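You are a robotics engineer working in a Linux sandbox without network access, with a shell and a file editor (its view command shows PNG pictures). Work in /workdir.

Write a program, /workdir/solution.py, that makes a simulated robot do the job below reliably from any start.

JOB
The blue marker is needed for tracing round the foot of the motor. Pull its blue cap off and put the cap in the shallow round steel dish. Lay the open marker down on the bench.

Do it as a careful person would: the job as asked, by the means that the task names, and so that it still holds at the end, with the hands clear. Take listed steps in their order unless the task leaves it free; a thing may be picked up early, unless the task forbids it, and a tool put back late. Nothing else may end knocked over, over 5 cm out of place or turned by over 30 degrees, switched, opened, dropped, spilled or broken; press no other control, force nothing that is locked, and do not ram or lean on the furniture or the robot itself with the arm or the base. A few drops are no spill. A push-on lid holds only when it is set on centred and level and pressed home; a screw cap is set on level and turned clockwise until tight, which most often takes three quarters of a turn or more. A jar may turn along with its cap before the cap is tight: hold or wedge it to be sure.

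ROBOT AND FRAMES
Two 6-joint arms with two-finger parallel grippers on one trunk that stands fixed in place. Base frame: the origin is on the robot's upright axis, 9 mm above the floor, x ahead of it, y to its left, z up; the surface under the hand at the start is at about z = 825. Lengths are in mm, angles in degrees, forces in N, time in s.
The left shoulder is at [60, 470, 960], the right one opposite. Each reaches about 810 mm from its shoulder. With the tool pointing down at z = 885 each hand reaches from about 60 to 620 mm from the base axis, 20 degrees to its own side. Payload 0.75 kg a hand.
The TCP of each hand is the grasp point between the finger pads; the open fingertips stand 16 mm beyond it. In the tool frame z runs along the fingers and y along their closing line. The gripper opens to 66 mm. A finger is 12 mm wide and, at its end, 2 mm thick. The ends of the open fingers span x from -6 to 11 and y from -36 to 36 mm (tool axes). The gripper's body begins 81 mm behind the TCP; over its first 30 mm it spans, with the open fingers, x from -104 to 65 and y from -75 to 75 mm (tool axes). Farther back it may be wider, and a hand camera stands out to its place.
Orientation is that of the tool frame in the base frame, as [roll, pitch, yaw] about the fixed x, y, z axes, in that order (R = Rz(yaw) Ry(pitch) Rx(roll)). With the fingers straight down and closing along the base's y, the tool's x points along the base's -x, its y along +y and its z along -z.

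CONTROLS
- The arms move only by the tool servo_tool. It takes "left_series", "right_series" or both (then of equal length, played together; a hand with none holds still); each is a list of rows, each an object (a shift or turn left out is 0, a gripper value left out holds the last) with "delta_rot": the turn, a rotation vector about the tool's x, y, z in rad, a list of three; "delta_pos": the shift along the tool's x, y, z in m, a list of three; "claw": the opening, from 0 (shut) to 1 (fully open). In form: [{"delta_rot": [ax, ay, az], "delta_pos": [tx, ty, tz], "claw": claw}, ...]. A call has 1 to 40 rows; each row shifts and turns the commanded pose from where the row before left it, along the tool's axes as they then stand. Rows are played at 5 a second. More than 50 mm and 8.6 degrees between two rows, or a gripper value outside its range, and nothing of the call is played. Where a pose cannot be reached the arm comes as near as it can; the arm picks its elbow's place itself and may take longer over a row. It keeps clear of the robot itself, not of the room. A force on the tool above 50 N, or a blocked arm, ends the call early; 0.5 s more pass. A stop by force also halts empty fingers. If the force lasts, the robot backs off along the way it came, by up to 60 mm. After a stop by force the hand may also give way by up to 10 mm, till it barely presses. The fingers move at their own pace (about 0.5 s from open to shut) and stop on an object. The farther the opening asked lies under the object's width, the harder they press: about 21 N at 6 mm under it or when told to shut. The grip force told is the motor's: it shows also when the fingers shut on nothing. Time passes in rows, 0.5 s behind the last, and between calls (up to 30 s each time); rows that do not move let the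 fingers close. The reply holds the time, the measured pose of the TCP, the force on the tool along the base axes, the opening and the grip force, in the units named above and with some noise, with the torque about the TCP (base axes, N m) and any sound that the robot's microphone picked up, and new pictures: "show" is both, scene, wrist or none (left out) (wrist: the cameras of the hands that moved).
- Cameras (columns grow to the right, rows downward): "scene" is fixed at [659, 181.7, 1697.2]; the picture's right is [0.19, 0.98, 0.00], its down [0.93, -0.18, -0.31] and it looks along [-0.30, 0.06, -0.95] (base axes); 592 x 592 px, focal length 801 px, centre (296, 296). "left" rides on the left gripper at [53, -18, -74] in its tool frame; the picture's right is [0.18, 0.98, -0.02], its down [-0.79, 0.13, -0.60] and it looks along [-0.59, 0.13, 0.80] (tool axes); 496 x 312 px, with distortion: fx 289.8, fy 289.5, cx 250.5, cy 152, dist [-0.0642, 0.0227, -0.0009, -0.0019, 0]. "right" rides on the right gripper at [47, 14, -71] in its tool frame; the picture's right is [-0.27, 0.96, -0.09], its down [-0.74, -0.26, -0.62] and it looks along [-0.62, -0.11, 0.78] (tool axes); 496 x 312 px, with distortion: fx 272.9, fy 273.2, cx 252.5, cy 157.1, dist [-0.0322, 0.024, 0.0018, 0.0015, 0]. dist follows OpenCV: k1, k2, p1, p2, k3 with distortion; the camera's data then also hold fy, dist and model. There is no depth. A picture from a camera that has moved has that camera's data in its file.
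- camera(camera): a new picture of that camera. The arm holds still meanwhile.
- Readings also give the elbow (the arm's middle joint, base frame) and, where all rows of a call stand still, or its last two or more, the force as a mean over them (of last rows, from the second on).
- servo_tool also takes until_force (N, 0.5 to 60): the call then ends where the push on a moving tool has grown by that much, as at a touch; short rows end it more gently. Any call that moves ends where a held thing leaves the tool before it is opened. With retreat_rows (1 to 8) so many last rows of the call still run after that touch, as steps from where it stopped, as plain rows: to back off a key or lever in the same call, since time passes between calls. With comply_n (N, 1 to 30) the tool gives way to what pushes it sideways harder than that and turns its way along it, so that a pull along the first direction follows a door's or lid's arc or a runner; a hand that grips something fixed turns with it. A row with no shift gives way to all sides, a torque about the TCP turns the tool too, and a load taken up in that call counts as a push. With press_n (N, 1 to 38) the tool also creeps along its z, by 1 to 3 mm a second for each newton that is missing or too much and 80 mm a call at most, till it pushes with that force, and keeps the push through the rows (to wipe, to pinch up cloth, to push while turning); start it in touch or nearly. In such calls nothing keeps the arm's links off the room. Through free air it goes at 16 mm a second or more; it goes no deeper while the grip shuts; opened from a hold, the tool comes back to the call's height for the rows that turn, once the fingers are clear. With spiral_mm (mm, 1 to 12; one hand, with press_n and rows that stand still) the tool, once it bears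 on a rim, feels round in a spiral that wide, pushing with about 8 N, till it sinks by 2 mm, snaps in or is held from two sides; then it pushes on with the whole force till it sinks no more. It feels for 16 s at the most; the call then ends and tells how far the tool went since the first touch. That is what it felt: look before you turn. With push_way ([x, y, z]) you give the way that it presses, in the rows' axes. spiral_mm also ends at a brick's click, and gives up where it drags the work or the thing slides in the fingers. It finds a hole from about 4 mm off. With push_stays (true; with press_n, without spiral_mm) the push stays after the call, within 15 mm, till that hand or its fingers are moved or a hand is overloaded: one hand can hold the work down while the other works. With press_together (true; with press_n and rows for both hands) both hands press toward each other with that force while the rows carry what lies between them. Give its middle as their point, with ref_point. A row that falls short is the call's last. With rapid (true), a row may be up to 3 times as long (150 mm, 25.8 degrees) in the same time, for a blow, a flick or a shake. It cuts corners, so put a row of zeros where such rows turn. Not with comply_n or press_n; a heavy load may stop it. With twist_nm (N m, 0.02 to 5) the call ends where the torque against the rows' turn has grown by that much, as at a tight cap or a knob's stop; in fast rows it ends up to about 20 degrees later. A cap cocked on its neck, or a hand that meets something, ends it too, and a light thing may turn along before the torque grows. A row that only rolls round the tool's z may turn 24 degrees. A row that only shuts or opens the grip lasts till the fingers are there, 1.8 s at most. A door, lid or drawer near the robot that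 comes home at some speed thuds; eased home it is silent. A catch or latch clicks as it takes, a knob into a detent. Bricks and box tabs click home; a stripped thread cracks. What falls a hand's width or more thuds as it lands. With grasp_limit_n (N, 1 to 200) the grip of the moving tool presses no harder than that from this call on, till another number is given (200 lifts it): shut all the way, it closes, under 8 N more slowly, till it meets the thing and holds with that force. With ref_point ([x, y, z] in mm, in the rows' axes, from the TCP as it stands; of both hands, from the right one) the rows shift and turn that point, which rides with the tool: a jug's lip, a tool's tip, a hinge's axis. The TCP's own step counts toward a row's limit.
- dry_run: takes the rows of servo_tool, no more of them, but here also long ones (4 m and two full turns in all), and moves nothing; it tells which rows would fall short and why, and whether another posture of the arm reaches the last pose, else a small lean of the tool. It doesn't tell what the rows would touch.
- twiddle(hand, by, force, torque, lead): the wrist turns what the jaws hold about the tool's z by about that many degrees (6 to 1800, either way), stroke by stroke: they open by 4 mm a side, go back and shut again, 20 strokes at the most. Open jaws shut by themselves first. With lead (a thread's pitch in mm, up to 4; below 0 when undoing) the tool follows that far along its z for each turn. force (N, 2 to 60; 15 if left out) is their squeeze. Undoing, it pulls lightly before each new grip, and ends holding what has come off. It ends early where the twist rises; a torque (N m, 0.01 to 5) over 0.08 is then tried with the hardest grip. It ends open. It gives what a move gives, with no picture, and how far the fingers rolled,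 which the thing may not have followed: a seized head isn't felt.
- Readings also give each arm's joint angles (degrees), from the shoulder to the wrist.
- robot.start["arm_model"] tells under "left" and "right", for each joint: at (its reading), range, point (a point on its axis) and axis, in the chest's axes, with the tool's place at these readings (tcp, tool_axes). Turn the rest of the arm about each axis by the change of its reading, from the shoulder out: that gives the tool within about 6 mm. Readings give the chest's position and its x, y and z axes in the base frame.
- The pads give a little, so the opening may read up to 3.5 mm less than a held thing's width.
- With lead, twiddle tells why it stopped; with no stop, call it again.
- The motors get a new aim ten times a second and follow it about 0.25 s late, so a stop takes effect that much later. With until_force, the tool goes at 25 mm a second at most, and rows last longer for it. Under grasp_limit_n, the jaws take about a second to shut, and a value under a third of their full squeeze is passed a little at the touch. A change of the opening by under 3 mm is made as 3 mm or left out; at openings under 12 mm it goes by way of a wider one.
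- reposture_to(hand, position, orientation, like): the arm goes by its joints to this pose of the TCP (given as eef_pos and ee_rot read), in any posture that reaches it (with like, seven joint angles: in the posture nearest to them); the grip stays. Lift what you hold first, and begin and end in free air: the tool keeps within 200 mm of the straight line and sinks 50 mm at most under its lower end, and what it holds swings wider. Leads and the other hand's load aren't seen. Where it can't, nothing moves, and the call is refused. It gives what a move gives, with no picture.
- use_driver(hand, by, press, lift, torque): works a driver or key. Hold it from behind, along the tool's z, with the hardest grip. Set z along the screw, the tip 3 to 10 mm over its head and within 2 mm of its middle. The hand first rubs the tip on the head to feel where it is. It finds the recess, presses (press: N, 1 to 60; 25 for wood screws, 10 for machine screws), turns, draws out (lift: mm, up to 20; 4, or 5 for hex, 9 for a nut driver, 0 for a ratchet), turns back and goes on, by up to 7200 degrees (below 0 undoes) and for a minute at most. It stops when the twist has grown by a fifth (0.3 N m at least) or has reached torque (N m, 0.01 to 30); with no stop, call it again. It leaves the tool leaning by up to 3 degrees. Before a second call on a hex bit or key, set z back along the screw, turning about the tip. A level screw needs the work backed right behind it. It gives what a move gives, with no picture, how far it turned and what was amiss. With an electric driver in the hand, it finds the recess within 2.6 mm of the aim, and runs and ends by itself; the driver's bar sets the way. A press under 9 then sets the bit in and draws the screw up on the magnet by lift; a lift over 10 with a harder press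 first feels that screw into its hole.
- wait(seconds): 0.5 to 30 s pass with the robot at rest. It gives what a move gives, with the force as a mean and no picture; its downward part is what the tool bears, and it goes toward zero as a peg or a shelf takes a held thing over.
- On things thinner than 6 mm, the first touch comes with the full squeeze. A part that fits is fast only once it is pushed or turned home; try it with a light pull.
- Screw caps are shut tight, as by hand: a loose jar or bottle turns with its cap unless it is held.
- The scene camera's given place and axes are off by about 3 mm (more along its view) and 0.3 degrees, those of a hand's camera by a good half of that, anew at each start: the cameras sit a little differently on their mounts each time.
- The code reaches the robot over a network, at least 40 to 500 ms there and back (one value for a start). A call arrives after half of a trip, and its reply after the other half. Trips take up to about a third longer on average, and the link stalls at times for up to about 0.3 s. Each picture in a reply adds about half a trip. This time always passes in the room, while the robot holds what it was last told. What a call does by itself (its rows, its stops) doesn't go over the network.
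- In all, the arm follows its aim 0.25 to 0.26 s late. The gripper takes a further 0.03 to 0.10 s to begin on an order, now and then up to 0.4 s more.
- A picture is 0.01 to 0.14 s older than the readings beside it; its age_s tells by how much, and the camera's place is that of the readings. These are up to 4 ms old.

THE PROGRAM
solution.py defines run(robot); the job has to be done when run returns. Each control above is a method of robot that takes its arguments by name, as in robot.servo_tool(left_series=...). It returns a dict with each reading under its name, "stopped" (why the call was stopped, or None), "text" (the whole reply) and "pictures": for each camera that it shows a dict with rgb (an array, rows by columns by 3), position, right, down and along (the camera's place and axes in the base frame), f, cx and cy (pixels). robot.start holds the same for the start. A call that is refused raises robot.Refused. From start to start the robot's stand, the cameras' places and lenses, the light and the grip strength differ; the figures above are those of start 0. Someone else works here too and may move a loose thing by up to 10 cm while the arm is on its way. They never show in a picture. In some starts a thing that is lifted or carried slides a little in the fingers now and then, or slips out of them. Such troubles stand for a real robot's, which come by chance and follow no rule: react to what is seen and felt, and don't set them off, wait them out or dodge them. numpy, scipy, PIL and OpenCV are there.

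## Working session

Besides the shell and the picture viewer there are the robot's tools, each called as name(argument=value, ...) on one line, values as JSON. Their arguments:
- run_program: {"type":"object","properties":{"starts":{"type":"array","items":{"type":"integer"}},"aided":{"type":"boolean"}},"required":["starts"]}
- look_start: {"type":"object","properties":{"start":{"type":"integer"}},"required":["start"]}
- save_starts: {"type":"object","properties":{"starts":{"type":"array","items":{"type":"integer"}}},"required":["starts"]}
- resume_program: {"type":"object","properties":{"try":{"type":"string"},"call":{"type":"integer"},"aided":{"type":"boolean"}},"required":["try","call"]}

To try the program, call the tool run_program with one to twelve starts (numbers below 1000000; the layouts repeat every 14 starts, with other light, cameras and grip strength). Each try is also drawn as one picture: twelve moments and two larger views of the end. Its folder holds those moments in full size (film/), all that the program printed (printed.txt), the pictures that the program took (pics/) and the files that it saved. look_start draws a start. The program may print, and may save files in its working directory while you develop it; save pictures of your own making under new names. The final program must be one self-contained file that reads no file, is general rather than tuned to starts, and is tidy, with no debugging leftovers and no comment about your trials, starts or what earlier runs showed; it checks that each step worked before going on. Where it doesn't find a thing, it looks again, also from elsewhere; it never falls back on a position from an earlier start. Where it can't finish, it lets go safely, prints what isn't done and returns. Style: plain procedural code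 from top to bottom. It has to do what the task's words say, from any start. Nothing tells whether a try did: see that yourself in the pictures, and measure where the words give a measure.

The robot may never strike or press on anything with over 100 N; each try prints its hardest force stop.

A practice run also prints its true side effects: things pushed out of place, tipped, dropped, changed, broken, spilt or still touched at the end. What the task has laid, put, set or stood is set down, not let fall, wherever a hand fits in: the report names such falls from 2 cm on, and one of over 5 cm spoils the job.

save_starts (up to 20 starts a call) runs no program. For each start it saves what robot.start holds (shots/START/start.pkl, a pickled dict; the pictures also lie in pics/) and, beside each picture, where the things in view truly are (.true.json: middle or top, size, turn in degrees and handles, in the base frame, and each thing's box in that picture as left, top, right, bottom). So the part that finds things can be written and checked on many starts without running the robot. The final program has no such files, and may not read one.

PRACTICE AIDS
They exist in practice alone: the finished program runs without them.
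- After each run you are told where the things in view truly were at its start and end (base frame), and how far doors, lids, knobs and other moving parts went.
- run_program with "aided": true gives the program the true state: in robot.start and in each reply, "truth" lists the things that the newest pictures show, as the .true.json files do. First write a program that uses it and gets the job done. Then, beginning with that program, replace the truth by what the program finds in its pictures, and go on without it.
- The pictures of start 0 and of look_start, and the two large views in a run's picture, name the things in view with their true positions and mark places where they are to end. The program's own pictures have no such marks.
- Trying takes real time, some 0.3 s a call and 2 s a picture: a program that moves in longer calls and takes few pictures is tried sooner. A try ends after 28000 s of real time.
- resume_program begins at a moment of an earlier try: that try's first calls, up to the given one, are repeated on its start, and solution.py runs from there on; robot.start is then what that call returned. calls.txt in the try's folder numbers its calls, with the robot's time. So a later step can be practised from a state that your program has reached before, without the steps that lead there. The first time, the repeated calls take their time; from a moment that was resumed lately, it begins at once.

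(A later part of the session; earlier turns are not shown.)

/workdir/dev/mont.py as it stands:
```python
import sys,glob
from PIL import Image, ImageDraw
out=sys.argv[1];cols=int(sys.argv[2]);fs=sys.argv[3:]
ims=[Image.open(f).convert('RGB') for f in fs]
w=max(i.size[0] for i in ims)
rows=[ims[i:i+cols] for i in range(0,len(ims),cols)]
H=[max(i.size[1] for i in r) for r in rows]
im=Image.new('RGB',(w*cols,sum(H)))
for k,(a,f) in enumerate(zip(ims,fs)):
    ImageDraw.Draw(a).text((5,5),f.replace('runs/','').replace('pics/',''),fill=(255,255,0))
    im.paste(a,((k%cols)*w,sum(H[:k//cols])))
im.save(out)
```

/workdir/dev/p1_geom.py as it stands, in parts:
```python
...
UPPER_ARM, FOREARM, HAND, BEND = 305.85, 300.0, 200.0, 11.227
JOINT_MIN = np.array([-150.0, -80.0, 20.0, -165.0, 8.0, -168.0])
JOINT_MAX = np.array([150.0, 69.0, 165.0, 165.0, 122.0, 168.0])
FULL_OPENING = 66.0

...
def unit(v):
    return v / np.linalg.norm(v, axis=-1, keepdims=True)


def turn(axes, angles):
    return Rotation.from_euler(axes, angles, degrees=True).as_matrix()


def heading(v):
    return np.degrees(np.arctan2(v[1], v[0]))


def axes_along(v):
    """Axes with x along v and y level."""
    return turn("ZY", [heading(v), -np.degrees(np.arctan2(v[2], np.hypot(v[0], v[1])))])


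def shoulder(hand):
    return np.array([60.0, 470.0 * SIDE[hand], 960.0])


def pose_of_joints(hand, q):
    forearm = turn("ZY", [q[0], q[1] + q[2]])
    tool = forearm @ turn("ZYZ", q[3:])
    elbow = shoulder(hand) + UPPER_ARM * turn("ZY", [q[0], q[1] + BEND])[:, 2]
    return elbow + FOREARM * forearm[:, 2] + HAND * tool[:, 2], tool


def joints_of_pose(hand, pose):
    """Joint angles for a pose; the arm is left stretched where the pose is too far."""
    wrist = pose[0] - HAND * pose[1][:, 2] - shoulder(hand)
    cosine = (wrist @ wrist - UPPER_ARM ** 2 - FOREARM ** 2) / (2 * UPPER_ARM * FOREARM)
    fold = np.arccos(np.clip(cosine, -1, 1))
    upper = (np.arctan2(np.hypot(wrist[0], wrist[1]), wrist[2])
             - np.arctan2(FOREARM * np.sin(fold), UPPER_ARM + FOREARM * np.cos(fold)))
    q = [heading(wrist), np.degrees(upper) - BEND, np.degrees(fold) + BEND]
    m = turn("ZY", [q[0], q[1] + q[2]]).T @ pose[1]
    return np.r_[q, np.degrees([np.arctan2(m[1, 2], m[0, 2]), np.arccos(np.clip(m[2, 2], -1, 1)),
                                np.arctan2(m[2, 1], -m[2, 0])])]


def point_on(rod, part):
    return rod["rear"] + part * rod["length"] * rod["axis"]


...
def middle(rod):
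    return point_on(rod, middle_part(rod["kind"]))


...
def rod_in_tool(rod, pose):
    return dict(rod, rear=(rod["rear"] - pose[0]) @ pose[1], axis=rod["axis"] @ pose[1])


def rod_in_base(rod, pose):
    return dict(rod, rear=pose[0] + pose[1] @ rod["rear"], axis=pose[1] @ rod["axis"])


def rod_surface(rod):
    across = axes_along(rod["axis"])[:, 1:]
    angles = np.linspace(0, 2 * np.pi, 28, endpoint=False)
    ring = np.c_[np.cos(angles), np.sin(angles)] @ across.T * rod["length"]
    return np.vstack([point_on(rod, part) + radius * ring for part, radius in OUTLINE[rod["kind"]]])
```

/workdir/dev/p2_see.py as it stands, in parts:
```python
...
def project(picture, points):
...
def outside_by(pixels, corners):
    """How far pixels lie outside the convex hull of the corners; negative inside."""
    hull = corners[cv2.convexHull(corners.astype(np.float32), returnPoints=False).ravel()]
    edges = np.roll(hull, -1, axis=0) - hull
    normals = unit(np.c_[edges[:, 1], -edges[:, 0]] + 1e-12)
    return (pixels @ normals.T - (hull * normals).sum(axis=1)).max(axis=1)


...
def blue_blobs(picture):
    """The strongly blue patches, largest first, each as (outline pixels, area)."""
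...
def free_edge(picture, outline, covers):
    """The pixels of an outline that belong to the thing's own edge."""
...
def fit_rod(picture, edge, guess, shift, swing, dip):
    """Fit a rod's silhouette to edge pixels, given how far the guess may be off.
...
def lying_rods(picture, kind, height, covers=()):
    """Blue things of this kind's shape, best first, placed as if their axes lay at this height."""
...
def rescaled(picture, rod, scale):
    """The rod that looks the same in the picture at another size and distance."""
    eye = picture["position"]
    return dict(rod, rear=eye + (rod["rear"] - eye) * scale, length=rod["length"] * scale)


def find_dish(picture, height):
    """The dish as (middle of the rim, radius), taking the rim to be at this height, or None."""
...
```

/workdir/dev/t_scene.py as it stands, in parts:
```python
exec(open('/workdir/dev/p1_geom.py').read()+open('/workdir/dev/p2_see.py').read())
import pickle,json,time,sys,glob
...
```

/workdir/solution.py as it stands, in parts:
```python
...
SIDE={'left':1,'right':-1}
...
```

```bash
cd /workdir; cat > dev/p3_move.py <<'EOF'
# ---------------------------------------------------------------- moving

def pose_of(world, hand):
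    reply = world["reply"]
    return np.array(reply[hand + "_eef_pos"], float), turn("xyz", reply[hand + "_ee_rot"])


def opening_of(world, hand):
    return world["reply"][hand + "_opening"]


def overreach(hand, pose):
    """Above zero (roughly in mm) where a pose leaves the arm too little room to correct it."""
    q = joints_of_pose(hand, pose)
    stretch = np.linalg.norm(pose[0] - HAND * pose[1][:, 2] - shoulder(hand))
    return max(stretch - 588, 2 * np.max(q - JOINT_MAX + 3.5), 2 * np.max(JOINT_MIN + 3.5 - q))


def joint_path(hand, start, goal, shares):
    """Joint angles along the straight line, or joint by joint where the arm cannot follow it."""
    swing = Rotation.from_matrix(start[1].T @ goal[1]).as_rotvec()
    path = np.array([joints_of_pose(hand, (start[0] + share * (goal[0] - start[0]),
                                           start[1] @ Rotation.from_rotvec(share * swing).as_matrix()))
                     for share in shares])
    low, high = np.minimum(JOINT_MIN, path[[0, -1]].min(axis=0)), np.maximum(JOINT_MAX, path[[0, -1]].max(axis=0))
    if (path < low).any() or (path > high).any() or np.abs(np.diff(path, axis=0)).max() > 20:
        path = path[0] + np.outer(shares, path[-1] - path[0])
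    return path


def rows_for(world, hand, goal, count):
    """Rows that lead each joint by as much as its friction makes it trail.

    Returns the rows, the commanded pose they end at, and the way each joint last turns.
    """
    shares = np.r_[0, (1 - np.cos(np.linspace(0.3, np.pi, count + 1)[1:])) / 2]
    path = joint_path(hand, pose_of(world, hand), goal, shares)
    aim, (falling, rising) = world["aim"][hand], world["trail"][hand]
    mean, half = (rising + falling) / 2, np.maximum((rising - falling) / 2, 0.05)
    way = np.clip((joints_of_pose(hand, aim) - path[0] - mean) / half, -1, 1)
    rows = []
    for before, q in zip(path, path[1:]):
        way = np.clip(way + (q - before) / 0.1, -1, 1)
        ahead = pose_of_joints(hand, np.clip(q + mean + half * way, JOINT_MIN, JOINT_MAX))
        rows.append({"delta_pos": ((ahead[0] - aim[0]) @ aim[1] / 1000).tolist(),
                     "delta_rot": Rotation.from_matrix(aim[1].T @ ahead[1]).as_rotvec().tolist()})
        aim = ahead
    return rows, aim, way


def move(world, goals, opening=None, pace=20.0, free=True):
    """Bring hands to poses, at about `pace` mm a row. Returns False if the call was cut short.

    After a move through free air, what each joint falls short by corrects its lead.
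    """
    count = 3
    for hand, goal in goals.items():
        position, axes = pose_of(world, hand)
        angle = np.degrees(Rotation.from_matrix(axes.T @ goal[1]).magnitude())
        count = min(39, max(count, 2 + int(np.linalg.norm(goal[0] - position) / pace), 2 + int(angle / 4.5)))
    while True:
        plans = {hand: rows_for(world, hand, goal, count) for hand, goal in goals.items()}
        longest = max(max(np.linalg.norm(row["delta_pos"]) / 0.049, np.linalg.norm(row["delta_rot"]) / 0.148)
                      for plan in plans.values() for row in plan[0])
        if longest < 1 or count == 39:
            break
        count = min(39, count + 2)
    for rows, _, _ in plans.values():
        if opening is not None:
            rows[0]["claw"] = float(np.clip(opening / FULL_OPENING, 0, 1))
        rows.append({})
    reply = world["robot"].servo_tool(**{hand + "_series": plan[0] for hand, plan in plans.items()})
    world["reply"] = reply
    whole = not reply["stopped"] and "out of reach" not in reply["text"]
    for hand, (_, aim, way) in plans.items():
        world["aim"][hand] = aim if whole else pose_of(world, hand)
        short = joints_of_pose(hand, goals[hand]) - joints_of_pose(hand, pose_of(world, hand))
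        dbg_move(world, hand, goals[hand], aim, way, short, free, whole)  #DBG
        if whole and free:
            gain = np.where([way == -1, way == 1], 0.6, 0.15) * (np.abs(way) == 1)
            world["trail"][hand] += gain * np.clip(short, -2, 2)
    return whole


def set_opening(world, hand, opening):
    rows = [{"claw": float(np.clip(opening / FULL_OPENING, 0, 1))}, {}, {}]
    world["reply"] = world["robot"].servo_tool(**{hand + "_series": rows})
    dbg('opening', hand, opening, opening_of(world, hand), world['reply'][hand + '_gripper_force'], pose_of(world, hand)[0], world['reply']['stopped'])  #DBG


def shifted(pose, shift):
    return pose[0] + shift, pose[1]


def photo(world, camera):
    return world["robot"].camera(camera=camera)["pictures"][camera]


def finger_covers(world, hand):
    """Corner points of two bodies that enclose the fingers."""
    position, axes = pose_of(world, hand)
    inner = opening_of(world, hand) / 2 - 2.5
    corners = np.array([[x, inner + y, z] for z, xs, ys in ((19, (-5, 10), (0, 8)), (-48, (-28, 32), (0, 31)))
                        for x in xs for y in ys])
    return [position + corners * [1, side, 1] @ axes.T for side in (1, -1)]


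def sight_rod(world, hand, guess, shift, swing):
    """The rod near the guess as this hand's camera sees it, in that arm's readings, or None."""
    picture = photo(world, hand)
    blobs, covers = blue_blobs(picture), finger_covers(world, hand)
    rod, share = guess, 0.0
    for slack in (2.5 * np.max(shift), 2.0):
        silhouette = project(picture, rod_surface(rod))
        slack *= picture["f"] / np.linalg.norm(middle(rod) - picture["position"])
        near = [outline for outline, _ in blobs if np.median(outside_by(outline, silhouette)) < slack]
        edge = free_edge(picture, np.vstack(near), covers) if near else []
        if len(edge) < 30:
            dbg('sight none')  #DBG
            return None
        rod, share = fit_rod(picture, edge, guess, shift, swing, swing)
    dbg_fit(world, hand, picture, edge, guess, rod, share, covers, shift, swing)  #DBG
    return rod if share > 0.5 else None


EOF
cat > dev/dbg.py <<'EOF'


import pickle
np.set_printoptions(precision=1, suppress=True, linewidth=220)
LOG = {'moves': [], 'fits': [], 'replies': []}
LINES = []
def dbg(*a):
    LINES.append(' '.join(('%.2f' % x if isinstance(x, float) else str(x)) for x in a))
def dbg_move(world, hand, goal, aim, way, short, free, whole):
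    r = world['reply']; p = pose_of(world, hand)
    LOG['moves'].append(dict(hand=hand, q=joints_of_pose(hand, p), cmd=joints_of_pose(hand, aim), way=way, short=short, free=free, whole=whole, err=p[0] - goal[0], t=r['time']))
    dbg('#%d t%.0f' % (len(LOG['replies']), r['time']), hand[0], goal[0], 'err', p[0] - goal[0], 'lag', joints_of_pose(hand, aim) - joints_of_pose(hand, p), 'F', np.round(r[hand + '_force']).astype(int), 'op', r[hand + '_opening'], '' if whole else ('CUT', r['stopped']))
def dbg_fit(world, hand, picture, edge, guess, rod, share, covers, shift, swing):
    im = cv2.resize(np.ascontiguousarray(picture['rgb'][..., ::-1]), None, fx=1, fy=1)
    for r, c in ((guess, (0, 0, 255)), (rod, (0, 255, 0))):
        cv2.polylines(im, [cv2.convexHull((project(picture, rod_surface(r)) * 16).astype(np.int32))], True, c, 1, cv2.LINE_AA, 4)
    for e in edge[::3]: cv2.circle(im, (int(e[0] + .5), int(e[1] + .5)), 0, (0, 255, 255), -1)
    cv2.imwrite('fit%03d.png' % len(LOG['replies']), im)
    t = rod_in_tool(rod, pose_of(world, hand))
    LOG['fits'].append(dict(hand=hand, picture=picture, guess=guess, rod=rod, covers=covers, shift=shift, swing=swing, pose=pose_of(world, hand), n=len(LOG['replies'])))
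    dbg('  fit#%d' % len(LOG['replies']), hand[0], rod['kind'], middle(rod), 'moved', middle(rod) - middle(guess), 'head %.1f dip %.1f' % (heading(rod['axis']), np.degrees(np.arcsin(rod['axis'][2]))), 'share', float(share), 'tool', point_on(t, .5), np.round(t['axis'] * 100))
class Spy:
    def __init__(self, robot): self.r = robot; self.start = robot.start; self.Refused = robot.Refused
    def __getattr__(self, name):
        def call(**kw):
            r = getattr(self.r, name)(**kw)
            LOG['replies'].append(r)
            extra = [l for l in r['text'].split('\n') if not l.startswith(('time', 'left_', 'right_', 'chest', 'pictures')) and 'joints allow' not in l and l.strip()]
            if extra: dbg('  TEXT', extra)
            if r.get('truth'):
                dbg('  truth', [(t['name'][-6:], t['centre'], t['yaw'], t['tilt']) for t in r['truth'] if 'marker' in t['name']])
            return r
        return call
real_run = run
def run(robot):
    LOG['start'] = robot.start
    try:
        real_run(Spy(robot))
    finally:
        open('dbg.txt', 'w').write('\n'.join(LINES) + '\n')
        pickle.dump(LOG, open('log.pkl', 'wb'))
EOF
cat > dev/p4_job.py <<'EOF'
# ---------------------------------------------------------------- the job
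TIP_GRIP = np.array([3.5, 0.0, 9.0])
DEEP_GRIP = np.array([2.5, 0.0, 2.0])
# Balls (x, y, z, radius) round the parts of a hand that stand out, in the tool's axes.
HAND_BALLS = np.array([[x, y, -83, 18] for x in (-12, 12) for y in (-62, -30, 0, 30, 62)]
                      + [[x, y, -50, 13] for x in (-18, 22) for y in (-28, 28)] + [[-85, 0, -115, 32]], float)


def grip_axes(hand, forward, lean, roll, skew=0.0):
    return axes_along(forward) @ turn("ZXY", [-skew * SIDE[hand], -roll * SIDE[hand], 180 - lean])


def grip_pose(point, axes, grip):
    return point - axes @ grip, axes


def clearance(world, hand, pose, dish, floor):
    balls = np.vstack([HAND_BALLS, np.r_[world["camera"][hand], 14]])
    centres = pose[0] + balls[:, :3] @ pose[1].T
    beside = np.linalg.norm((centres - dish[0])[:, :2], axis=1) - dish[1]
    above = np.maximum(centres[:, 2] - dish[0][2], 0)
    return np.min(np.minimum(np.hypot(beside, above), centres[:, 2] - floor) - balls[:, 3])


def plan_pick(world, hand, rod, dish):
    def pose_for(v, way):
        return grip_pose(point_on(rod, v[3]), grip_axes(hand, way * rod["axis"], *v[:3]), TIP_GRIP)

    def faults(v, way):
        pose = pose_for(v, way)
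        return [(v[0] - 33) / 4, v[1] / 8, v[2] / 8, (v[3] - 0.47) / 0.05, max(0, overreach(hand, pose)) / 1.5,
                max(0, 25 - clearance(world, hand, pose, dish, middle(rod)[2] + 5)) / 4]

    fits = [(least_squares(faults, [33, 3, 3, 0.47], bounds=([15, -18, -14, 0.4], [46, 18, 14, 0.53]),
                           x_scale=[4, 8, 8, 0.05], args=(way,), max_nfev=40), way) for way in (1, -1)]
    fit, way = min(fits, key=lambda pair: pair[0].cost)
    dbg('plan', hand, way, fit.x[:3], float(fit.x[3]), 'cost', float(fit.cost), np.array(fit.fun[4:]))  #DBG
    return pose_for(fit.x, way), fit.cost, fit.x[3], way


def look_pose(hand, target, height):
    way = unit((target - shoulder(hand)) * [1, 1, 0])
    return target + height * UP - 0.8 * height * way, turn("ZY", [heading(way), 165])


def run(robot):
    world = {"robot": robot, "reply": robot.start, "aim": {}, "trail": {}, "camera": {}}
    for hand in SIDE:
        position, axes = world["aim"][hand] = pose_of(world, hand)
        world["trail"][hand] = np.array([[-0.3, -2.0, -0.7, -0.6, -0.5, -0.6], [0.3, 0.6, 0.9, 0.6, 0.5, 0.6]])
        picture = robot.start["pictures"][hand]
        world["camera"][hand] = (picture["position"] - 11 * picture["along"] - position) @ axes
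    safe = min(pose_of(world, hand)[0][2] for hand in SIDE)
    park = {h: (np.array([270, 400 * SIDE[h], safe + 20]), turn("ZY", [-20 * SIDE[h], 165])) for h in SIDE}
    move(world, park, pace=28)
    scene = photo(world, "scene")
    rod = lying_rods(scene, "marker", safe - 190)[0]
    hand = "left" if middle(rod)[1] > 10 else "right"
    move(world, {hand: look_pose(hand, middle(rod), 190)}, pace=28)
    for height in (130, None):
        picture = photo(world, hand)
        seen = lying_rods(picture, "marker", middle(rod)[2], finger_covers(world, hand))[0]
        a, b = middle(rod) - scene["position"], middle(seen) - picture["position"]
        weight = np.eye(3) / 13 + np.outer(unit(b), unit(b)) * (1 / 7 - 1 / 13)
        slope, gap = weight @ (a / rod["length"] - b / seen["length"]), weight @ (picture["position"] - scene["position"])
        length = slope @ gap / (slope @ slope)
        rod, seen = rescaled(scene, rod, length / rod["length"]), rescaled(picture, seen, length / seen["length"])
        dbg('look', middle(rod), middle(seen), float(length), seen['dbg'])
        dbg_fit(world, hand, picture, [], rod, seen, 1, [], 0, 0)
        if height: move(world, {hand: look_pose(hand, middle(rod), height)})
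    dish = find_dish(scene, middle(rod)[2] + 52)
    hand = min(SIDE, key=lambda h: plan_pick(world, h, rod, dish)[1])
    other = OTHER[hand]
    seen = rod
    pose = plan_pick(world, hand, rod, dish)[0]
    move(world, {hand: shifted(pose, 90 * UP - 30 * rod["axis"])})
    for up, opening in ((45, 66), (22, 36)):
        move(world, {hand: shifted(pose, up * UP)}, opening=opening, pace=12)
        seen = sight_rod(world, hand, seen, 8, 4)
        rel = (dish[0] - middle(rod)) @ axes_along(rod["axis"])
        pose, _, part, way = plan_pick(world, hand, seen, (middle(seen) + axes_along(seen["axis"]) @ rel, dish[1]))
    move(world, {hand: shifted(pose, 2 * UP)}, pace=6, free=False)
    sight_rod(world, hand, seen, 4, 3)
    move(world, {hand: shifted(pose, -4 * UP)}, opening=24, pace=6, free=False)
    sight_rod(world, hand, seen, 4, 6)
    set_opening(world, hand, 0)
    pose = pose_of(world, hand)
    axis = unit(seen["axis"] @ pose[1] * [1, 0, 1])
    held = dict(seen, axis=axis, rear=TIP_GRIP - part * length * axis)
    sight_rod(world, hand, rod_in_base(held, pose), 4, 4)
    move(world, {hand: shifted(pose, 60 * UP)}, pace=10)
    held = rod_in_tool(sight_rod(world, hand, rod_in_base(held, pose_of(world, hand)), 4, 4), pose_of(world, hand))
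    move(world, {hand: shifted(pose, 120 * UP - 50 * rod["axis"])})
    lean = np.degrees(np.arctan2(held["axis"][2], -held["axis"][0]))
    meet = np.array([min(middle(rod)[0] - 160, 500), 0, middle(rod)[2] + 135])
    f = turn("z", -SIDE[hand] * (lean - 5) / 2)[:, 0]
    R = grip_axes(hand, f, lean, 66)
    Q = grip_axes(other, f, 5, 66)
    move(world, {hand: (meet - R @ point_on(held, 0.5), R), other: shifted(grip_pose(meet + 0.36 * length * f, Q, DEEP_GRIP), -90 * Q[:, 2])})
    dbg([joints_of_pose(h, pose_of(world, h)) for h in SIDE])
    seen = sight_rod(world, hand, rod_in_base(held, pose_of(world, hand)), 4, 4)
    photo(world, "scene")
    for back in (35, 0, 0):
        seen = sight_rod(world, other, seen, 12 if back else 5, 6)
        move(world, {other: shifted(grip_pose(point_on(seen, 0.86), grip_axes(other, seen["axis"], 5, 66), DEEP_GRIP), -back * Q[:, 2])}, pace=10, opening=50)
    sight_rod(world, other, seen, 5, 6)
    set_opening(world, other, 0)
    sight_rod(world, other, seen, 5, 6)
    photo(world, "scene")
    p0 = {h: pose_of(world, h) for h in SIDE}
    a = p0[hand][1] @ held["axis"]
    for d in (5, 10, 15, 20, 30, 40, 50):
        move(world, {hand: shifted(p0[hand], -d * a), other: shifted(p0[other], d * seen["axis"])}, free=False, pace=4)
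        if d in (10, 20, 50): photo(world, other); photo(world, "scene")
    photo(world, hand)
    move(world, {other: shifted(p0[other], 50 * seen["axis"] - 70 * Q[:, 2])})
    move(world, {other: shifted(p0[other], -20 * seen["axis"] - 70 * Q[:, 2])})
    photo(world, other)
    move(world, {other: park[other], hand: shifted(pose, 120 * UP - 50 * rod["axis"])})
    move(world, {hand: shifted(pose, 40 * UP)})
    move(world, {hand: shifted(pose, 0 * UP)}, pace=6, free=False)
    photo(world, hand)
    set_opening(world, hand, 30)
    photo(world, hand)
    move(world, {hand: shifted(pose, 60 * UP)}, pace=10)
    photo(world, hand)
    move(world, {hand: look_pose(hand, middle(rod), 130)}, opening=66)
    photo(world, hand); photo(world, "scene")
EOF
cat > dev/build.sh <<'EOF'
#!/bin/bash
cd /workdir
if [ "$1" = final ]; then cat dev/p[1-9]_*.py | grep -v '#DBG' > solution.py; else cat dev/p[1-9]_*.py dev/dbg.py > solution.py; fi
python3 -c "import ast;ast.parse(open('solution.py').read())"; wc -l solution.py
EOF
chmod +x dev/build.sh; bash dev/build.sh
```

```text
576 solution.py
```

run_program(starts=[2], aided=true)

```text
start 2: the program crashed; ended at 31 s after 19 calls; force stops 0; side effects: none; picture: runs/007_start2/film.png
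truly, at the start (base frame, mm): blue marker middle [620.0, -40.0, 790.0], turned 106.0 degrees; steel parts dish middle [433.0, -61.0, 819.0], turned -73.0 degrees; pliers handle middle [600.0, 4.0, 789.0], turned to 0.0 degrees (shut 0.0, open 32.0); yellow pliers middle [601.0, 29.0, 789.0], turned -144.0 degrees; marker cap middle [666.0, -27.0, 790.0], turned 106.0 degrees; measuring jug middle [723.0, -292.0, 854.0], turned 120.0 degrees; thin drill bit middle [573.0, 207.0, 801.0], turned 95.0 degrees; wide-head screw middle [559.0, 240.0, 803.0], turned 148.0 degrees; spray can cap middle [715.0, 51.0, 892.0], turned -145.0 degrees
truly, at the end (base frame, mm): blue marker middle [620.0, -40.0, 790.0], turned 106.0 degrees; pliers handle middle [600.0, 4.0, 789.0], turned to 0.0 degrees (shut 0.0, open 32.0); marker cap middle [666.0, -27.0, 790.0], turned 106.0 degrees; yellow pliers middle [601.0, 29.0, 789.0], turned -144.0 degrees; cutting oil can middle [715.0, 51.0, 835.0], turned -145.0 degrees; spray button middle [715.0, 51.0, 897.0], slid to -0.0 (shut 0.0, open 3.0); spray can cap middle [715.0, 51.0, 892.0], turned -145.0 degrees; steel parts dish middle [433.0, -61.0, 819.0], turned -73.0 degrees; drill battery release key middle [756.0, 124.0, 834.0], turned to -0.0 degrees (shut 0.0, open 12.0); drill battery middle [711.0, 158.0, 835.0], turned -137.0 degrees; measuring jug middle [723.0, -292.0, 854.0], turned 120.0 degrees; thin drill bit middle [573.0, 207.0, 801.0], turned 95.0 degrees; orange tumbler bowl middle [904.0, -18.0, 860.0], turned -98.0 degrees; wide-head screw middle [559.0, 240.0, 803.0], turned 148.0 degrees; drill trigger middle [816.0, 217.0, 829.0], slid to -0.0 (shut 0.0, open 8.0); cordless drill middle [790.0, 228.0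, 829.0], turned -137.0 degrees
truly, parts that move: pliers handle turns from 0 (shut) to 32 (open) degrees: 0 at the start, 0 to 0 on the way, 0 at the end; spray button slides from 0 (shut) to 3 (open) mm: -0 at the start, -0 to -0 on the way, -0 at the end; drill battery release key turns from 0 (shut) to 12 (open) degrees: -0 at the start, -0 to -0 on the way, -0 at the end; drill trigger slides from 0 (shut) to 8 (open) mm: -0 at the start, -0 to -0 on the way, -0 at the end; drill chuck turns from 0 (shut) to 1440 (open) degrees: 1172.4 at the start, 1172.4 to 1172.4 on the way, 1172.4 at the end; drill torque collar turns from 0 (shut) to 300 (open) degrees: 120 at the start, 120 to 120 on the way, 120 at the end
Traceback (most recent call last):
  File "solution.py", line 573, in run
    real_run(Spy(robot))
    ~~~~~~~~^^^^^^^^^^^^
  File "solution.py", line 499, in run
    held = rod_in_tool(sight_rod(world, hand, rod_in_base(held, pose_of(world, hand)), 4, 4), pose_of(world, hand))
  File "solution.py", line 93, in rod_in_tool
    return dict(rod, rear=(rod["rear"] - pose[0]) @ pose[1], axis=rod["axis"] @ pose[1])
                           ~~~^^^^^^^^
TypeError: 'NoneType' object is not subscriptable
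```

```bash
cd /workdir; grep -v truth runs/007_start2/dbg.txt | cut -c1-190; python3 dev/mont.py view/a.png 4 runs/007_start2/fit*.png
```

```text
#1 t4 l [ 270.   400.  1028.7] err [-3.7 -0.6  1.2] lag [-1.  -0.4  0.   1.4 -0.  -1.1] F [10 -4  8] op 65.90 
#1 t4 r [ 270.  -400.  1028.7] err [-5.4 -0.6  2.2] lag [ 0.4 -0.2  0.2 -0.6  0.3  0.3] F [11  6  6] op 65.90 
  TEXT ['taken']
#3 t8 r [ 509.4 -124.8 1008.7] err [-2.   0.2 -1.2] lag [ 0.2  1.2 -1.6  0.2  0.7 -0.2] F [-22 -18  -9] op 65.90 
  TEXT ['taken']
look [627.5 -37.1 793.8] [633.  -38.2 793.7] 121.19 (np.float64(1.0), np.float64(0.8193294092547128))
  fit#4 r marker [633.  -38.2 793.7] moved [ 5.5 -1.1 -0. ] head 14.9 dip 1.9 share 1.00 tool [-92.1  -7.2 245.7] [-90. -39.  21.]
#5 t11 r [ 544.8 -100.1  923.8] err [ 2.3  5.4 -0.7] lag [-0.1 -0.1  0.7 -0.  -0.8  0. ] F [-26 -20  -5] op 65.90 
  TEXT ['taken']
look [627.  -38.2 788.1] [631.7 -35.  788.4] 122.04 (np.float64(0.94375), np.float64(0.7984442502855886))
  fit#6 r marker [631.7 -35.  788.4] moved [4.7 3.1 0.4] head 14.7 dip 3.2 share 1.00 tool [-63.7  -4.8 157.4] [-90. -39.  19.]
plan left 1 [46. 18. 14.] 0.40 cost 297.06 [22.1  9.3]
plan right 1 [36.4 13.5 11.4] 0.52 cost 9.84 [0.7 3.5]
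plan right 1 [36.4 13.5 11.4] 0.52 cost 9.84 [0.7 3.5]
#7 t14 r [599.5 -48.3 887.1] err [0.1 1.  2.2] lag [ 0.   0.4  0.9 -0.4 -0.8  0.4] F [5 4 6] op 65.90 
#8 t16 r [628.5 -40.5 842.1] err [-3.3 -0.5 -1.9] lag [-0.1  0.7 -0.6 -0.4  0.   0. ] F [-30 -20   1] op 65.90 
  TEXT ['taken']
  fit#9 r marker [637.6 -27.5 779.6] moved [10.6 10.7 -8.5] head 13.8 dip 5.3 share 0.83 tool [21.3 -7.7 59.1] [-87. -19.  45.]
plan right 1 [38.7 10.6 11. ] 0.51 cost 14.70 [1.5 4.6]
#10 t18 r [635.9 -30.2 810.5] err [-0.2  0.5 -4.1] lag [ 0.2 -0.2  1.5 -0.8 -1.3  0.9] F [4 1 4] op 35.90 
  TEXT ['taken']
  fit#11 r marker [636.7 -27.8 788.6] moved [-0.9 -0.3  9. ] head 15.4 dip 2.2 share 0.83 tool [11.  -1.6 14.1] [-76. -17.  63.]
plan right 1 [31.8  3.   3.1] 0.47 cost 167.01 [17.2  6. ]
#12 t21 r [631.5 -29.8 799.9] err [-5.8 -6.3 71.4] lag [ 0.1 -0.2  3.7 -0.5 -2.1  0.6] F [-7 -8  9] op 35.90 
  TEXT ['taken']
  fit#13 r marker [636.4 -30.  785.5] moved [-0.3 -2.3 -3.1] head 14.3 dip 2.1 share 0.92 tool [40.1 -2.6 76.8] [-83.  -7.  55.]
#14 t25 r [631.5 -29.8 793.9] err [-6.1 -4.6 56.1] lag [-0.  -0.4 -0.1 -0.1 -0.1  0. ] F [12 10  2] op 23.90 
  TEXT ['taken']
  fit#15 r marker [638.3 -30.7 781.6] moved [ 1.6 -2.9 -7. ] head 15.4 dip 5.8 share 0.85 tool [28.6 -4.8 63.4] [-87.  -4.  49.]
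opening right 0 0.00 18.30 [624.6 -34.9 846.2] None
  TEXT ['taken']
  fit#17 r marker [630.7 -31.  828. ] moved [ 0.8  1.6 -9. ] head 15.9 dip 7.2 share 0.45 tool [ 4.8  0.7 19. ] [-88.  -4.  47.]
#18 t30 r [624.6 -34.9 906.2] err [-20.5 -17.2 -51.4] lag [-0.  -0.5  0.6 -0.2 -0.8  0.2] F [-15 -12  -1] op 0.00 
  TEXT ['taken']
  fit#19 r marker [603.9 -42.1 842.5] moved [-4.4  8.6 -2.4] head 25.1 dip -7.2 share 0.14 tool [ 3.1  9.6 12.3] [-82.  12.  56.]
```

View /workdir/view/a.png

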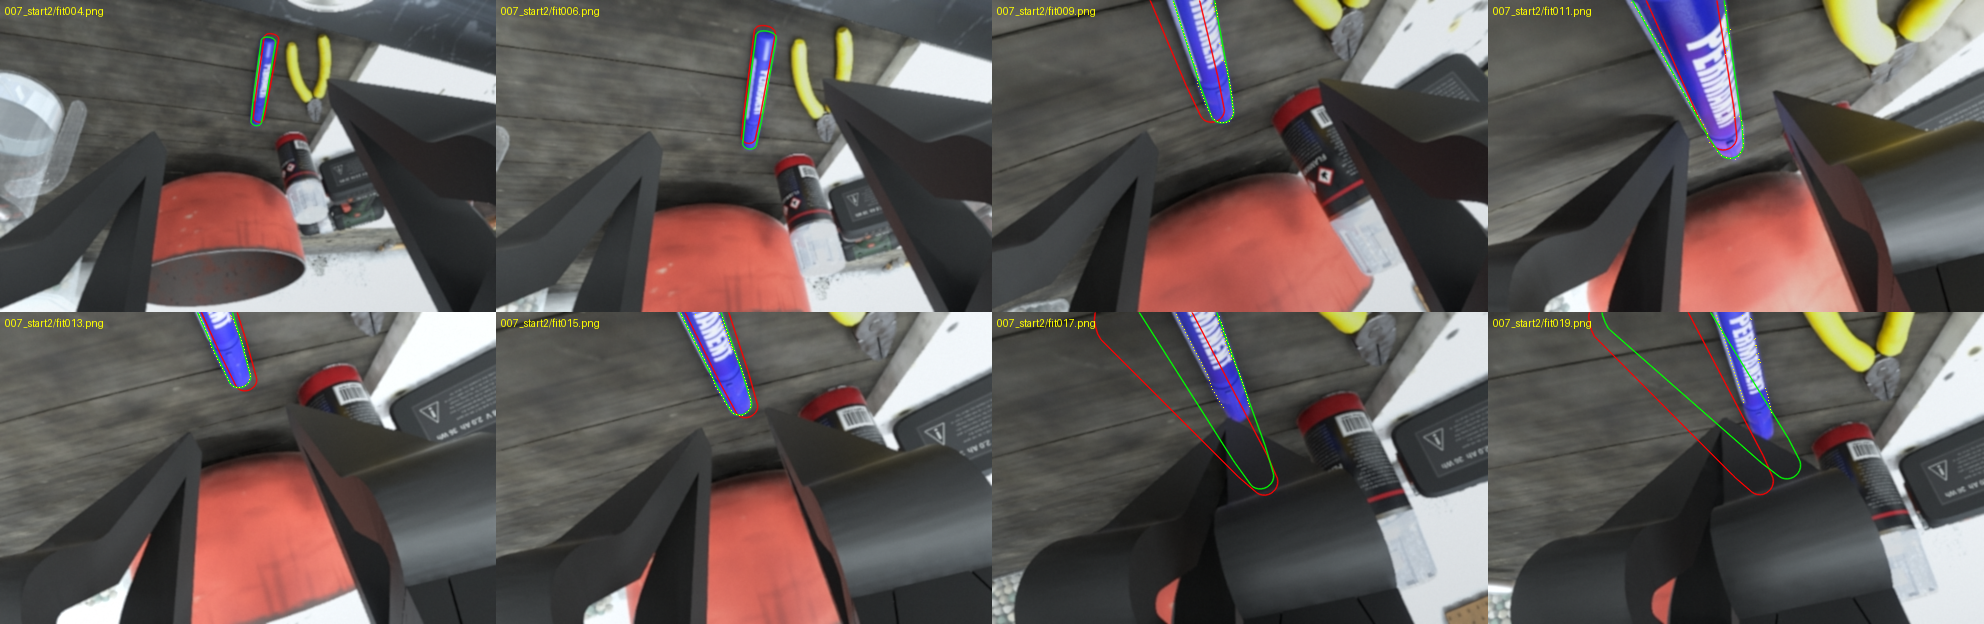

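```bash
cd /workdir; cat > dev/sub.py <<'EOF'
import re
def put(path,name,new):
    """replace top-level def `name` in path by text new"""
    s=open(path).read()
    m=re.search(r'^def %s\(.*?(?=^(def |# ----|[A-Z_]+ = )|\Z)'%name,s,re.S|re.M)
    assert m,name
    open(path,'w').write(s[:m.start()]+(new.strip('\n')+'\n\n\n' if new.strip() else '')+s[m.end():])
def rep(path,a,b):
    s=open(path).read(); assert s.count(a)==1,(s.count(a),a); open(path,'w').write(s.replace(a,b))
P1,P2,P3,P4=['/workdir/dev/'+f for f in('p1_geom.py','p2_see.py','p3_move.py','p4_job.py')]
EOF
cd dev; python3 - <<'EOF'
from sub import *
put(P1,'joints_of_pose','''
def joints_of_pose(hand, pose):
    """Joint angles for a pose, or for a stack of poses; too far a pose leaves the arm stretched."""
    x, y, z = (pose[0] - HAND * pose[1][..., 2] - shoulder(hand)).T
    cosine = (x * x + y * y + z * z - UPPER_ARM ** 2 - FOREARM ** 2) / (2 * UPPER_ARM * FOREARM)
    fold = np.arccos(np.clip(cosine, -1, 1))
    upper = np.arctan2(np.hypot(x, y), z) - np.arctan2(FOREARM * np.sin(fold), UPPER_ARM + FOREARM * np.cos(fold))
    waist = np.arctan2(y, x)
    m = turn("ZY", np.degrees([waist, upper + fold]).T).swapaxes(-1, -2) @ pose[1]
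    return np.degrees([waist, upper, fold, np.arctan2(m[..., 1, 2], m[..., 0, 2]), np.arccos(m[..., 2, 2].clip(-1, 1)),
                       np.arctan2(m[..., 2, 1], -m[..., 2, 0])]).T + [0, -BEND, BEND, 0, 0, 0]
''')
put(P3,'overreach','''
def overreach(hand, pose):
    """By how many degrees a pose, or each of a stack, leaves a joint too little room for corrections."""
    q = joints_of_pose(hand, pose)
    return np.maximum(q - JOINT_MAX + JOINT_ROOM, JOINT_MIN + JOINT_ROOM - q).clip(0).sum(axis=-1)
''')
rep(P1,'FULL_OPENING = 66.0','JOINT_ROOM = np.array([5.0, 3.5, 16.0, 8.0, 8.0, 8.0])\nFULL_OPENING = 66.0')
put(P4,'grip_axes','''
def grip_axes(hand, forward, lean, roll, skew=0.0):
    """Tool axes for a grip across a rod: leaning along it, rolled and skewed to the hand's own side."""
    angles = np.broadcast_arrays(-skew * SIDE[hand], -roll * SIDE[hand], 180.0 - lean)
    return axes_along(forward) @ turn("ZXY", np.array(angles).T)
''')
put(P4,'clearance','''
def clearance(world, hand, poses, dish, floor):
    balls = np.vstack([HAND_BALLS, np.r_[world["camera"][hand], 14]])
    centres = poses[0][:, None] + balls[:, :3] @ poses[1].swapaxes(1, 2)
    beside = np.linalg.norm((centres - dish[0])[..., :2], axis=2) - dish[1]
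    above = np.maximum(centres[..., 2] - dish[0][2], 0)
    return np.min(np.minimum(np.hypot(beside, above), centres[..., 2] - floor) - balls[:, 3], axis=1)
''')
put(P4,'plan_pick','''
def plan_pick(world, hand, rod, dish):
    lean, roll, skew, part, flip = np.array(list(itertools.product(
        range(16, 47, 2), range(-15, 16, 3), range(-12, 13, 4), (0.43, 0.47, 0.5, 0.53), (0, 180)))).T
    poses = grip_pose(point_on(rod, part[:, None]), grip_axes(hand, rod["axis"], lean, roll, skew + flip), TIP_GRIP)
    room = clearance(world, hand, poses, dish, middle(rod)[2] + 5)
    cost = (((lean - 33) / 4) ** 2 + (roll / 8) ** 2 + (skew / 8) ** 2 + ((part - 0.47) / 0.05) ** 2
            + (2 * overreach(hand, poses)) ** 2 + ((25 - room).clip(0) / 4) ** 2)
    k = cost.argmin()
    dbg('plan', hand, lean[k], roll[k], skew[k], part[k], flip[k], 'cost', cost[k], 'room', room[k], overreach(hand, poses)[k])  #DBG
    return (poses[0][k], poses[1][k]), cost[k], part[k], flip[k]
''')
rep('/workdir/dev/dbg.py',"'pictures'))","'pictures', 'taken'))")
EOF
bash build.sh
```

```text
573 solution.py
```

run_program(starts=[2], aided=true)

```text
start 2: the program crashed; ended at 66 s after 44 calls; force stops 0; side effects: marker is still touched; marker/cap is still touched; picture: runs/008_start2/film.png
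truly, at the start (base frame, mm): blue marker middle [620.0, -40.0, 790.0], turned 106.0 degrees; steel parts dish middle [433.0, -61.0, 819.0], turned -73.0 degrees; pliers handle middle [600.0, 4.0, 789.0], turned to 0.0 degrees (shut 0.0, open 32.0); yellow pliers middle [601.0, 29.0, 789.0], turned -144.0 degrees; marker cap middle [666.0, -27.0, 790.0], turned 106.0 degrees; measuring jug middle [723.0, -292.0, 854.0], turned 120.0 degrees; thin drill bit middle [573.0, 207.0, 801.0], turned 95.0 degrees; wide-head screw middle [559.0, 240.0, 803.0], turned 148.0 degrees; spray can cap middle [715.0, 51.0, 892.0], turned -145.0 degrees
truly, at the end (base frame, mm): blue marker middle [441.0, -43.0, 934.0], turned -175.0 degrees; marker cap middle [488.0, -33.0, 936.0], turned -176.0 degrees; steel parts dish middle [433.0, -61.0, 819.0], turned -73.0 degrees; pliers handle middle [600.0, 4.0, 789.0], turned to 0.0 degrees (shut 0.0, open 32.0); yellow pliers middle [601.0, 29.0, 789.0], turned -144.0 degrees; spray can cap middle [715.0, 51.0, 892.0], turned -145.0 degrees; cutting oil can middle [715.0, 51.0, 835.0], turned -145.0 degrees; thin drill bit middle [573.0, 207.0, 801.0], turned 95.0 degrees; drill battery middle [711.0, 158.0, 835.0], turned -137.0 degrees; measuring jug middle [723.0, -292.0, 854.0], turned 120.0 degrees; orange tumbler bowl middle [904.0, -18.0, 860.0], turned -98.0 degrees
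truly, parts that move: pliers handle turns from 0 (shut) to 32 (open) degrees: 0 at the start, 0 to 0 on the way, 0 at the end; spray button slides from 0 (shut) to 3 (open) mm: -0 at the start, -0 to -0 on the way, -0 at the end; drill battery release key turns from 0 (shut) to 12 (open) degrees: -0 at the start, -0 to -0 on the way, -0 at the end; drill trigger slides from 0 (shut) to 8 (open) mm: -0 at the start, -0 to -0 on the way, -0 at the end; drill chuck turns from 0 (shut) to 1440 (open) degrees: 1172.4 at the start, 1172.4 to 1172.4 on the way, 1172.4 at the end; drill torque collar turns from 0 (shut) to 300 (open) degrees: 120 at the start, 120 to 120 on the way, 120 at the end
Traceback (most recent call last):
  File "solution.py", line 570, in run
    real_run(Spy(robot))
    ~~~~~~~~^^^^^^^^^^^^
  File "solution.py", line 517, in run
    move(world, {hand: shifted(p0[hand], -d * a), other: shifted(p0[other], d * seen["axis"])}, free=False, pace=4)
    ~~~~^^^^^^^^^^^^^^^^^^^^^^^^^^^^^^^^^^^^^^^^^^^^^^^^^^^^^^^^^^^^^^^^^^^^^^^^^^^^^^^^^^^^^^^^^^^^^^^^^^^^^^^^^^^
  File "solution.py", line 353, in move
    reply = world["robot"].servo_tool(**{hand + "_series": plan[0] for hand, plan in plans.items()})
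  File "solution.py", line 558, in call
    r = getattr(self.r, name)(**kw)
Refused: row 1 steps farther than a row can; nothing moved
```

```bash
cd /workdir; grep -v truth runs/008_start2/dbg.txt | tail -n +16| cut -c1-250; python3 dev/mont.py view/a.png 4 $(ls runs/008_start2/fit*.png | tail -n +5) $(ls runs/008_start2/pics/*left.png | tail -n 2); python3 dev/mont.py view/b.png 3 $(ls runs/008_start2/pics/*scene.png | tail -n 3)
```

```text
#10 t18 r [630.9 -31.7 811.9] err [ 1.2  0.7 -1.1] lag [-0.1 -0.   1.7  0.  -1.2 -0.1] F [2 2 5] op 35.90 
  fit#11 r marker [640.6 -26.7 785.4] moved [4.  1.1 4.1] head 15.4 dip 3.1 share 0.80 tool [ 9.2 -4.9 25.1] [-80. -19.  57.]
plan right 42.00 9.00 12.00 0.50 0.00 cost 33.24 room 5.82 0.57
#12 t21 r [637.8 -29.6 796.1] err [0.6 3.1 9.1] lag [ 0.   0.8  1.4 -0.4 -1.   0.1] F [-3 -4 12] op 35.90 
  fit#13 r marker [639.9 -27.1 787.7] moved [-0.7 -0.4  2.4] head 15.3 dip 3.0 share 0.80 tool [11.5 -3.8 12.7] [-74. -21.  64.]
#14 t23 r [637.8 -29.6 790.1] err [ 3.9  2.3 14.1] lag [-0.1  0.9  0.9 -0.3 -1.2  0.2] F [-28 -21  13] op 23.80 
  fit#15 r marker [641.2 -26.5 786.7] moved [0.6 0.1 1.3] head 14.9 dip 2.7 share 0.80 tool [12.6 -1.7 12. ] [-73. -22.  65.]
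opening right 0 14.40 23.10 [642.3 -28.  804. ] None
  fit#17 r marker [635.4 -32.8 785.8] moved [-10.   -7.9  -9.5] head 26.4 dip -2.3 share 0.81 tool [18.7 -3.7  6.2] [-66.  -4.  75.]
#18 t28 r [642.3 -28.  864. ] err [ -4.   -2.2 -18.6] lag [-0.1 -2.1 -0.8  0.2 -0.1 -0.3] F [-2  0 -9] op 14.40 
  fit#19 r marker [631.4 -34.8 827.7] moved [-9.7 -7.5 -9. ] head 26.6 dip -3.3 share 0.87 tool [18.1 -3.4  6.6] [-67.  -3.  74.]
#20 t31 r [594.  -41.1 924. ] err [-1.9  0.4 -7.6] lag [-0.1 -2.1  0.8  0.6 -0.9 -0.8] F [22 17 -4] op 14.40 
#21 t36 r [479.2 -11.2 933. ] err [-0.5 -3.4 -2.9] lag [ 0.1 -1.8  0.3  0.2  0.2 -0.1] F [13 10 -7] op 14.40 
#21 t36 l [472.1  92.2 960.1] err [-2.9 -4.2  2.1] lag [-0.2  0.8 -0.4 -0.8  0.1  1.1] F [-11   9   4] op 65.90 
[array([ -33.4,   19.3,  107.8, -107.9,   29.5,   35.6]), array([ 41.6,  31.7,  99.4, 140.5,  29.7, -78.4])]
  fit#22 r marker [464.6   0.7 915.1] moved [-1.8  4.1 -4.6] head 23.7 dip -5.4 share 0.79 tool [22.7 -5.7 10.4] [-61.  -6.  79.]
  fit#24 l marker [474.6 -33.9 926.5] moved [ 10.  -34.6  11.4] head 14.1 dip 0.5 share 0.95 tool [ 47.8 -14.  117. ] [-98.  -6.  18.]
#25 t40 l [504.5   7.9 942. ] err [-3.1 -0.7 -3.7] lag [-0.3  0.7 -0.8  0.5 -0.1 -0.3] F [-14  12   3] op 50.00 
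  fit#26 l marker [472.7 -28.2 924.5] moved [-1.9  5.8 -1.9] head 19.0 dip 4.2 share 0.77 tool [38.8  1.2 27.5] [-100.   -3.   -3.]
#27 t42 l [515.6 -11.3 928.8] err [-1.4 -2.6 -0.4] lag [-0.1  0.5 -0.4 -0.5 -0.2  1.1] F [-12  13   6] op 50.00 
  fit#28 l marker [472.8 -25.8 926.2] moved [0.1 2.3 1.6] head 19.3 dip 4.0 share 0.71 tool [42.7  0.2 -6. ] [-100.    0.    8.]
#29 t44 l [515.6  -8.7 930.3] err [-2.5 -2.6 -7.2] lag [ 0.2 -1.8  0.6 -0.5  0.   0.6] F [ 12 -12  -8] op 50.00 
  fit#30 l marker [473.9 -25.4 927.3] moved [1.1 0.4 1.2] head 18.2 dip 2.9 share 0.80 tool [40.9 -6.8 -5.9] [-99.   1.  11.]
opening left 0 10.40 22.90 [511.7 -12.5 928.7] None
  fit#32 l marker [472.1 -23.8 924.7] moved [-0.7  2.1 -1.4] head 15.4 dip 1.9 share 0.64 tool [41.   2.3 -5. ] [-99.  -0.  15.]
#34 t49 r [471.6 -15.5 928.7] err [ 2.4 -2.8  0.9] lag [ 0.4 -1.6  0.4  0.1  0.2 -0.3] F [16 12 -9] op 14.40 
#34 t49 l [516.4 -10.9 929. ] err [-6.9 -6.5  0.2] lag [ 0.8  0.5 -0.4 -0.4  0.2  0.9] F [-17  11   4] op 10.40 
#35 t51 r [466.9 -17.2 928.8] err [ 5.9 -3.7  1.4] lag [ 0.7 -1.8  0.9  0.5  0.7 -0.3] F [ 17  14 -10] op 14.40 
#35 t51 l [521.1  -9.2 929.4] err [-13.2 -11.1   0.4] lag [ 1.3  0.6 -0.8  0.7 -0.3  0.3] F [-17   7   7] op 10.40 
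#38 t54 r [462.3 -19.  929. ] err [ 9.9 -6.9  2.2] lag [ 1.  -1.7  0.9 -0.6  0.6  0.5] F [23 15 -7] op 14.40 
#38 t54 l [525.8  -7.6 929.7] err [-17.9 -18.3   1.3] lag [ 2.   0.3 -0.   0.1 -1.  -0.1] F [-13   0   6] op 10.40 
#39 t57 r [457.6 -20.7 929.1] err [11.9 -8.3  3.1] lag [ 1.2 -1.7  0.9 -0.8  0.5  0.5] F [24 19 -8] op 14.40 
#39 t57 l [530.5  -5.9 930.1] err [-25.4 -23.1   2. ] lag [ 2.7  0.7 -0.6  0.6 -0.9 -0.5] F [-19   3   6] op 10.30 
#42 t61 r [448.2 -24.3 929.4] err [ 16.3 -11.4   3.1] lag [ 1.6 -1.7  1.  -1.3  1.1  0.1] F [28 18 -9] op 14.40 
#42 t61 l [539.9  -2.6 930.8] err [-39.7 -33.9   0.9] lag [ 4.   0.7 -0.8 -0.5 -1.4  0.6] F [-33   6   6] op 10.30 
#43 t65 r [438.9 -27.8 929.7] err [ 20.3 -15.6   3.3] lag [ 2.3 -1.7  0.8 -1.5  0.3 -0. ] F [30 15 -9] op 14.60 
#43 t65 l [549.4   0.7 931.5] err [-52.3 -45.2   0.5] lag [ 5.4  0.8 -0.9  0.  -1.6 -0.2] F [-37   5   6] op 10.10 
```

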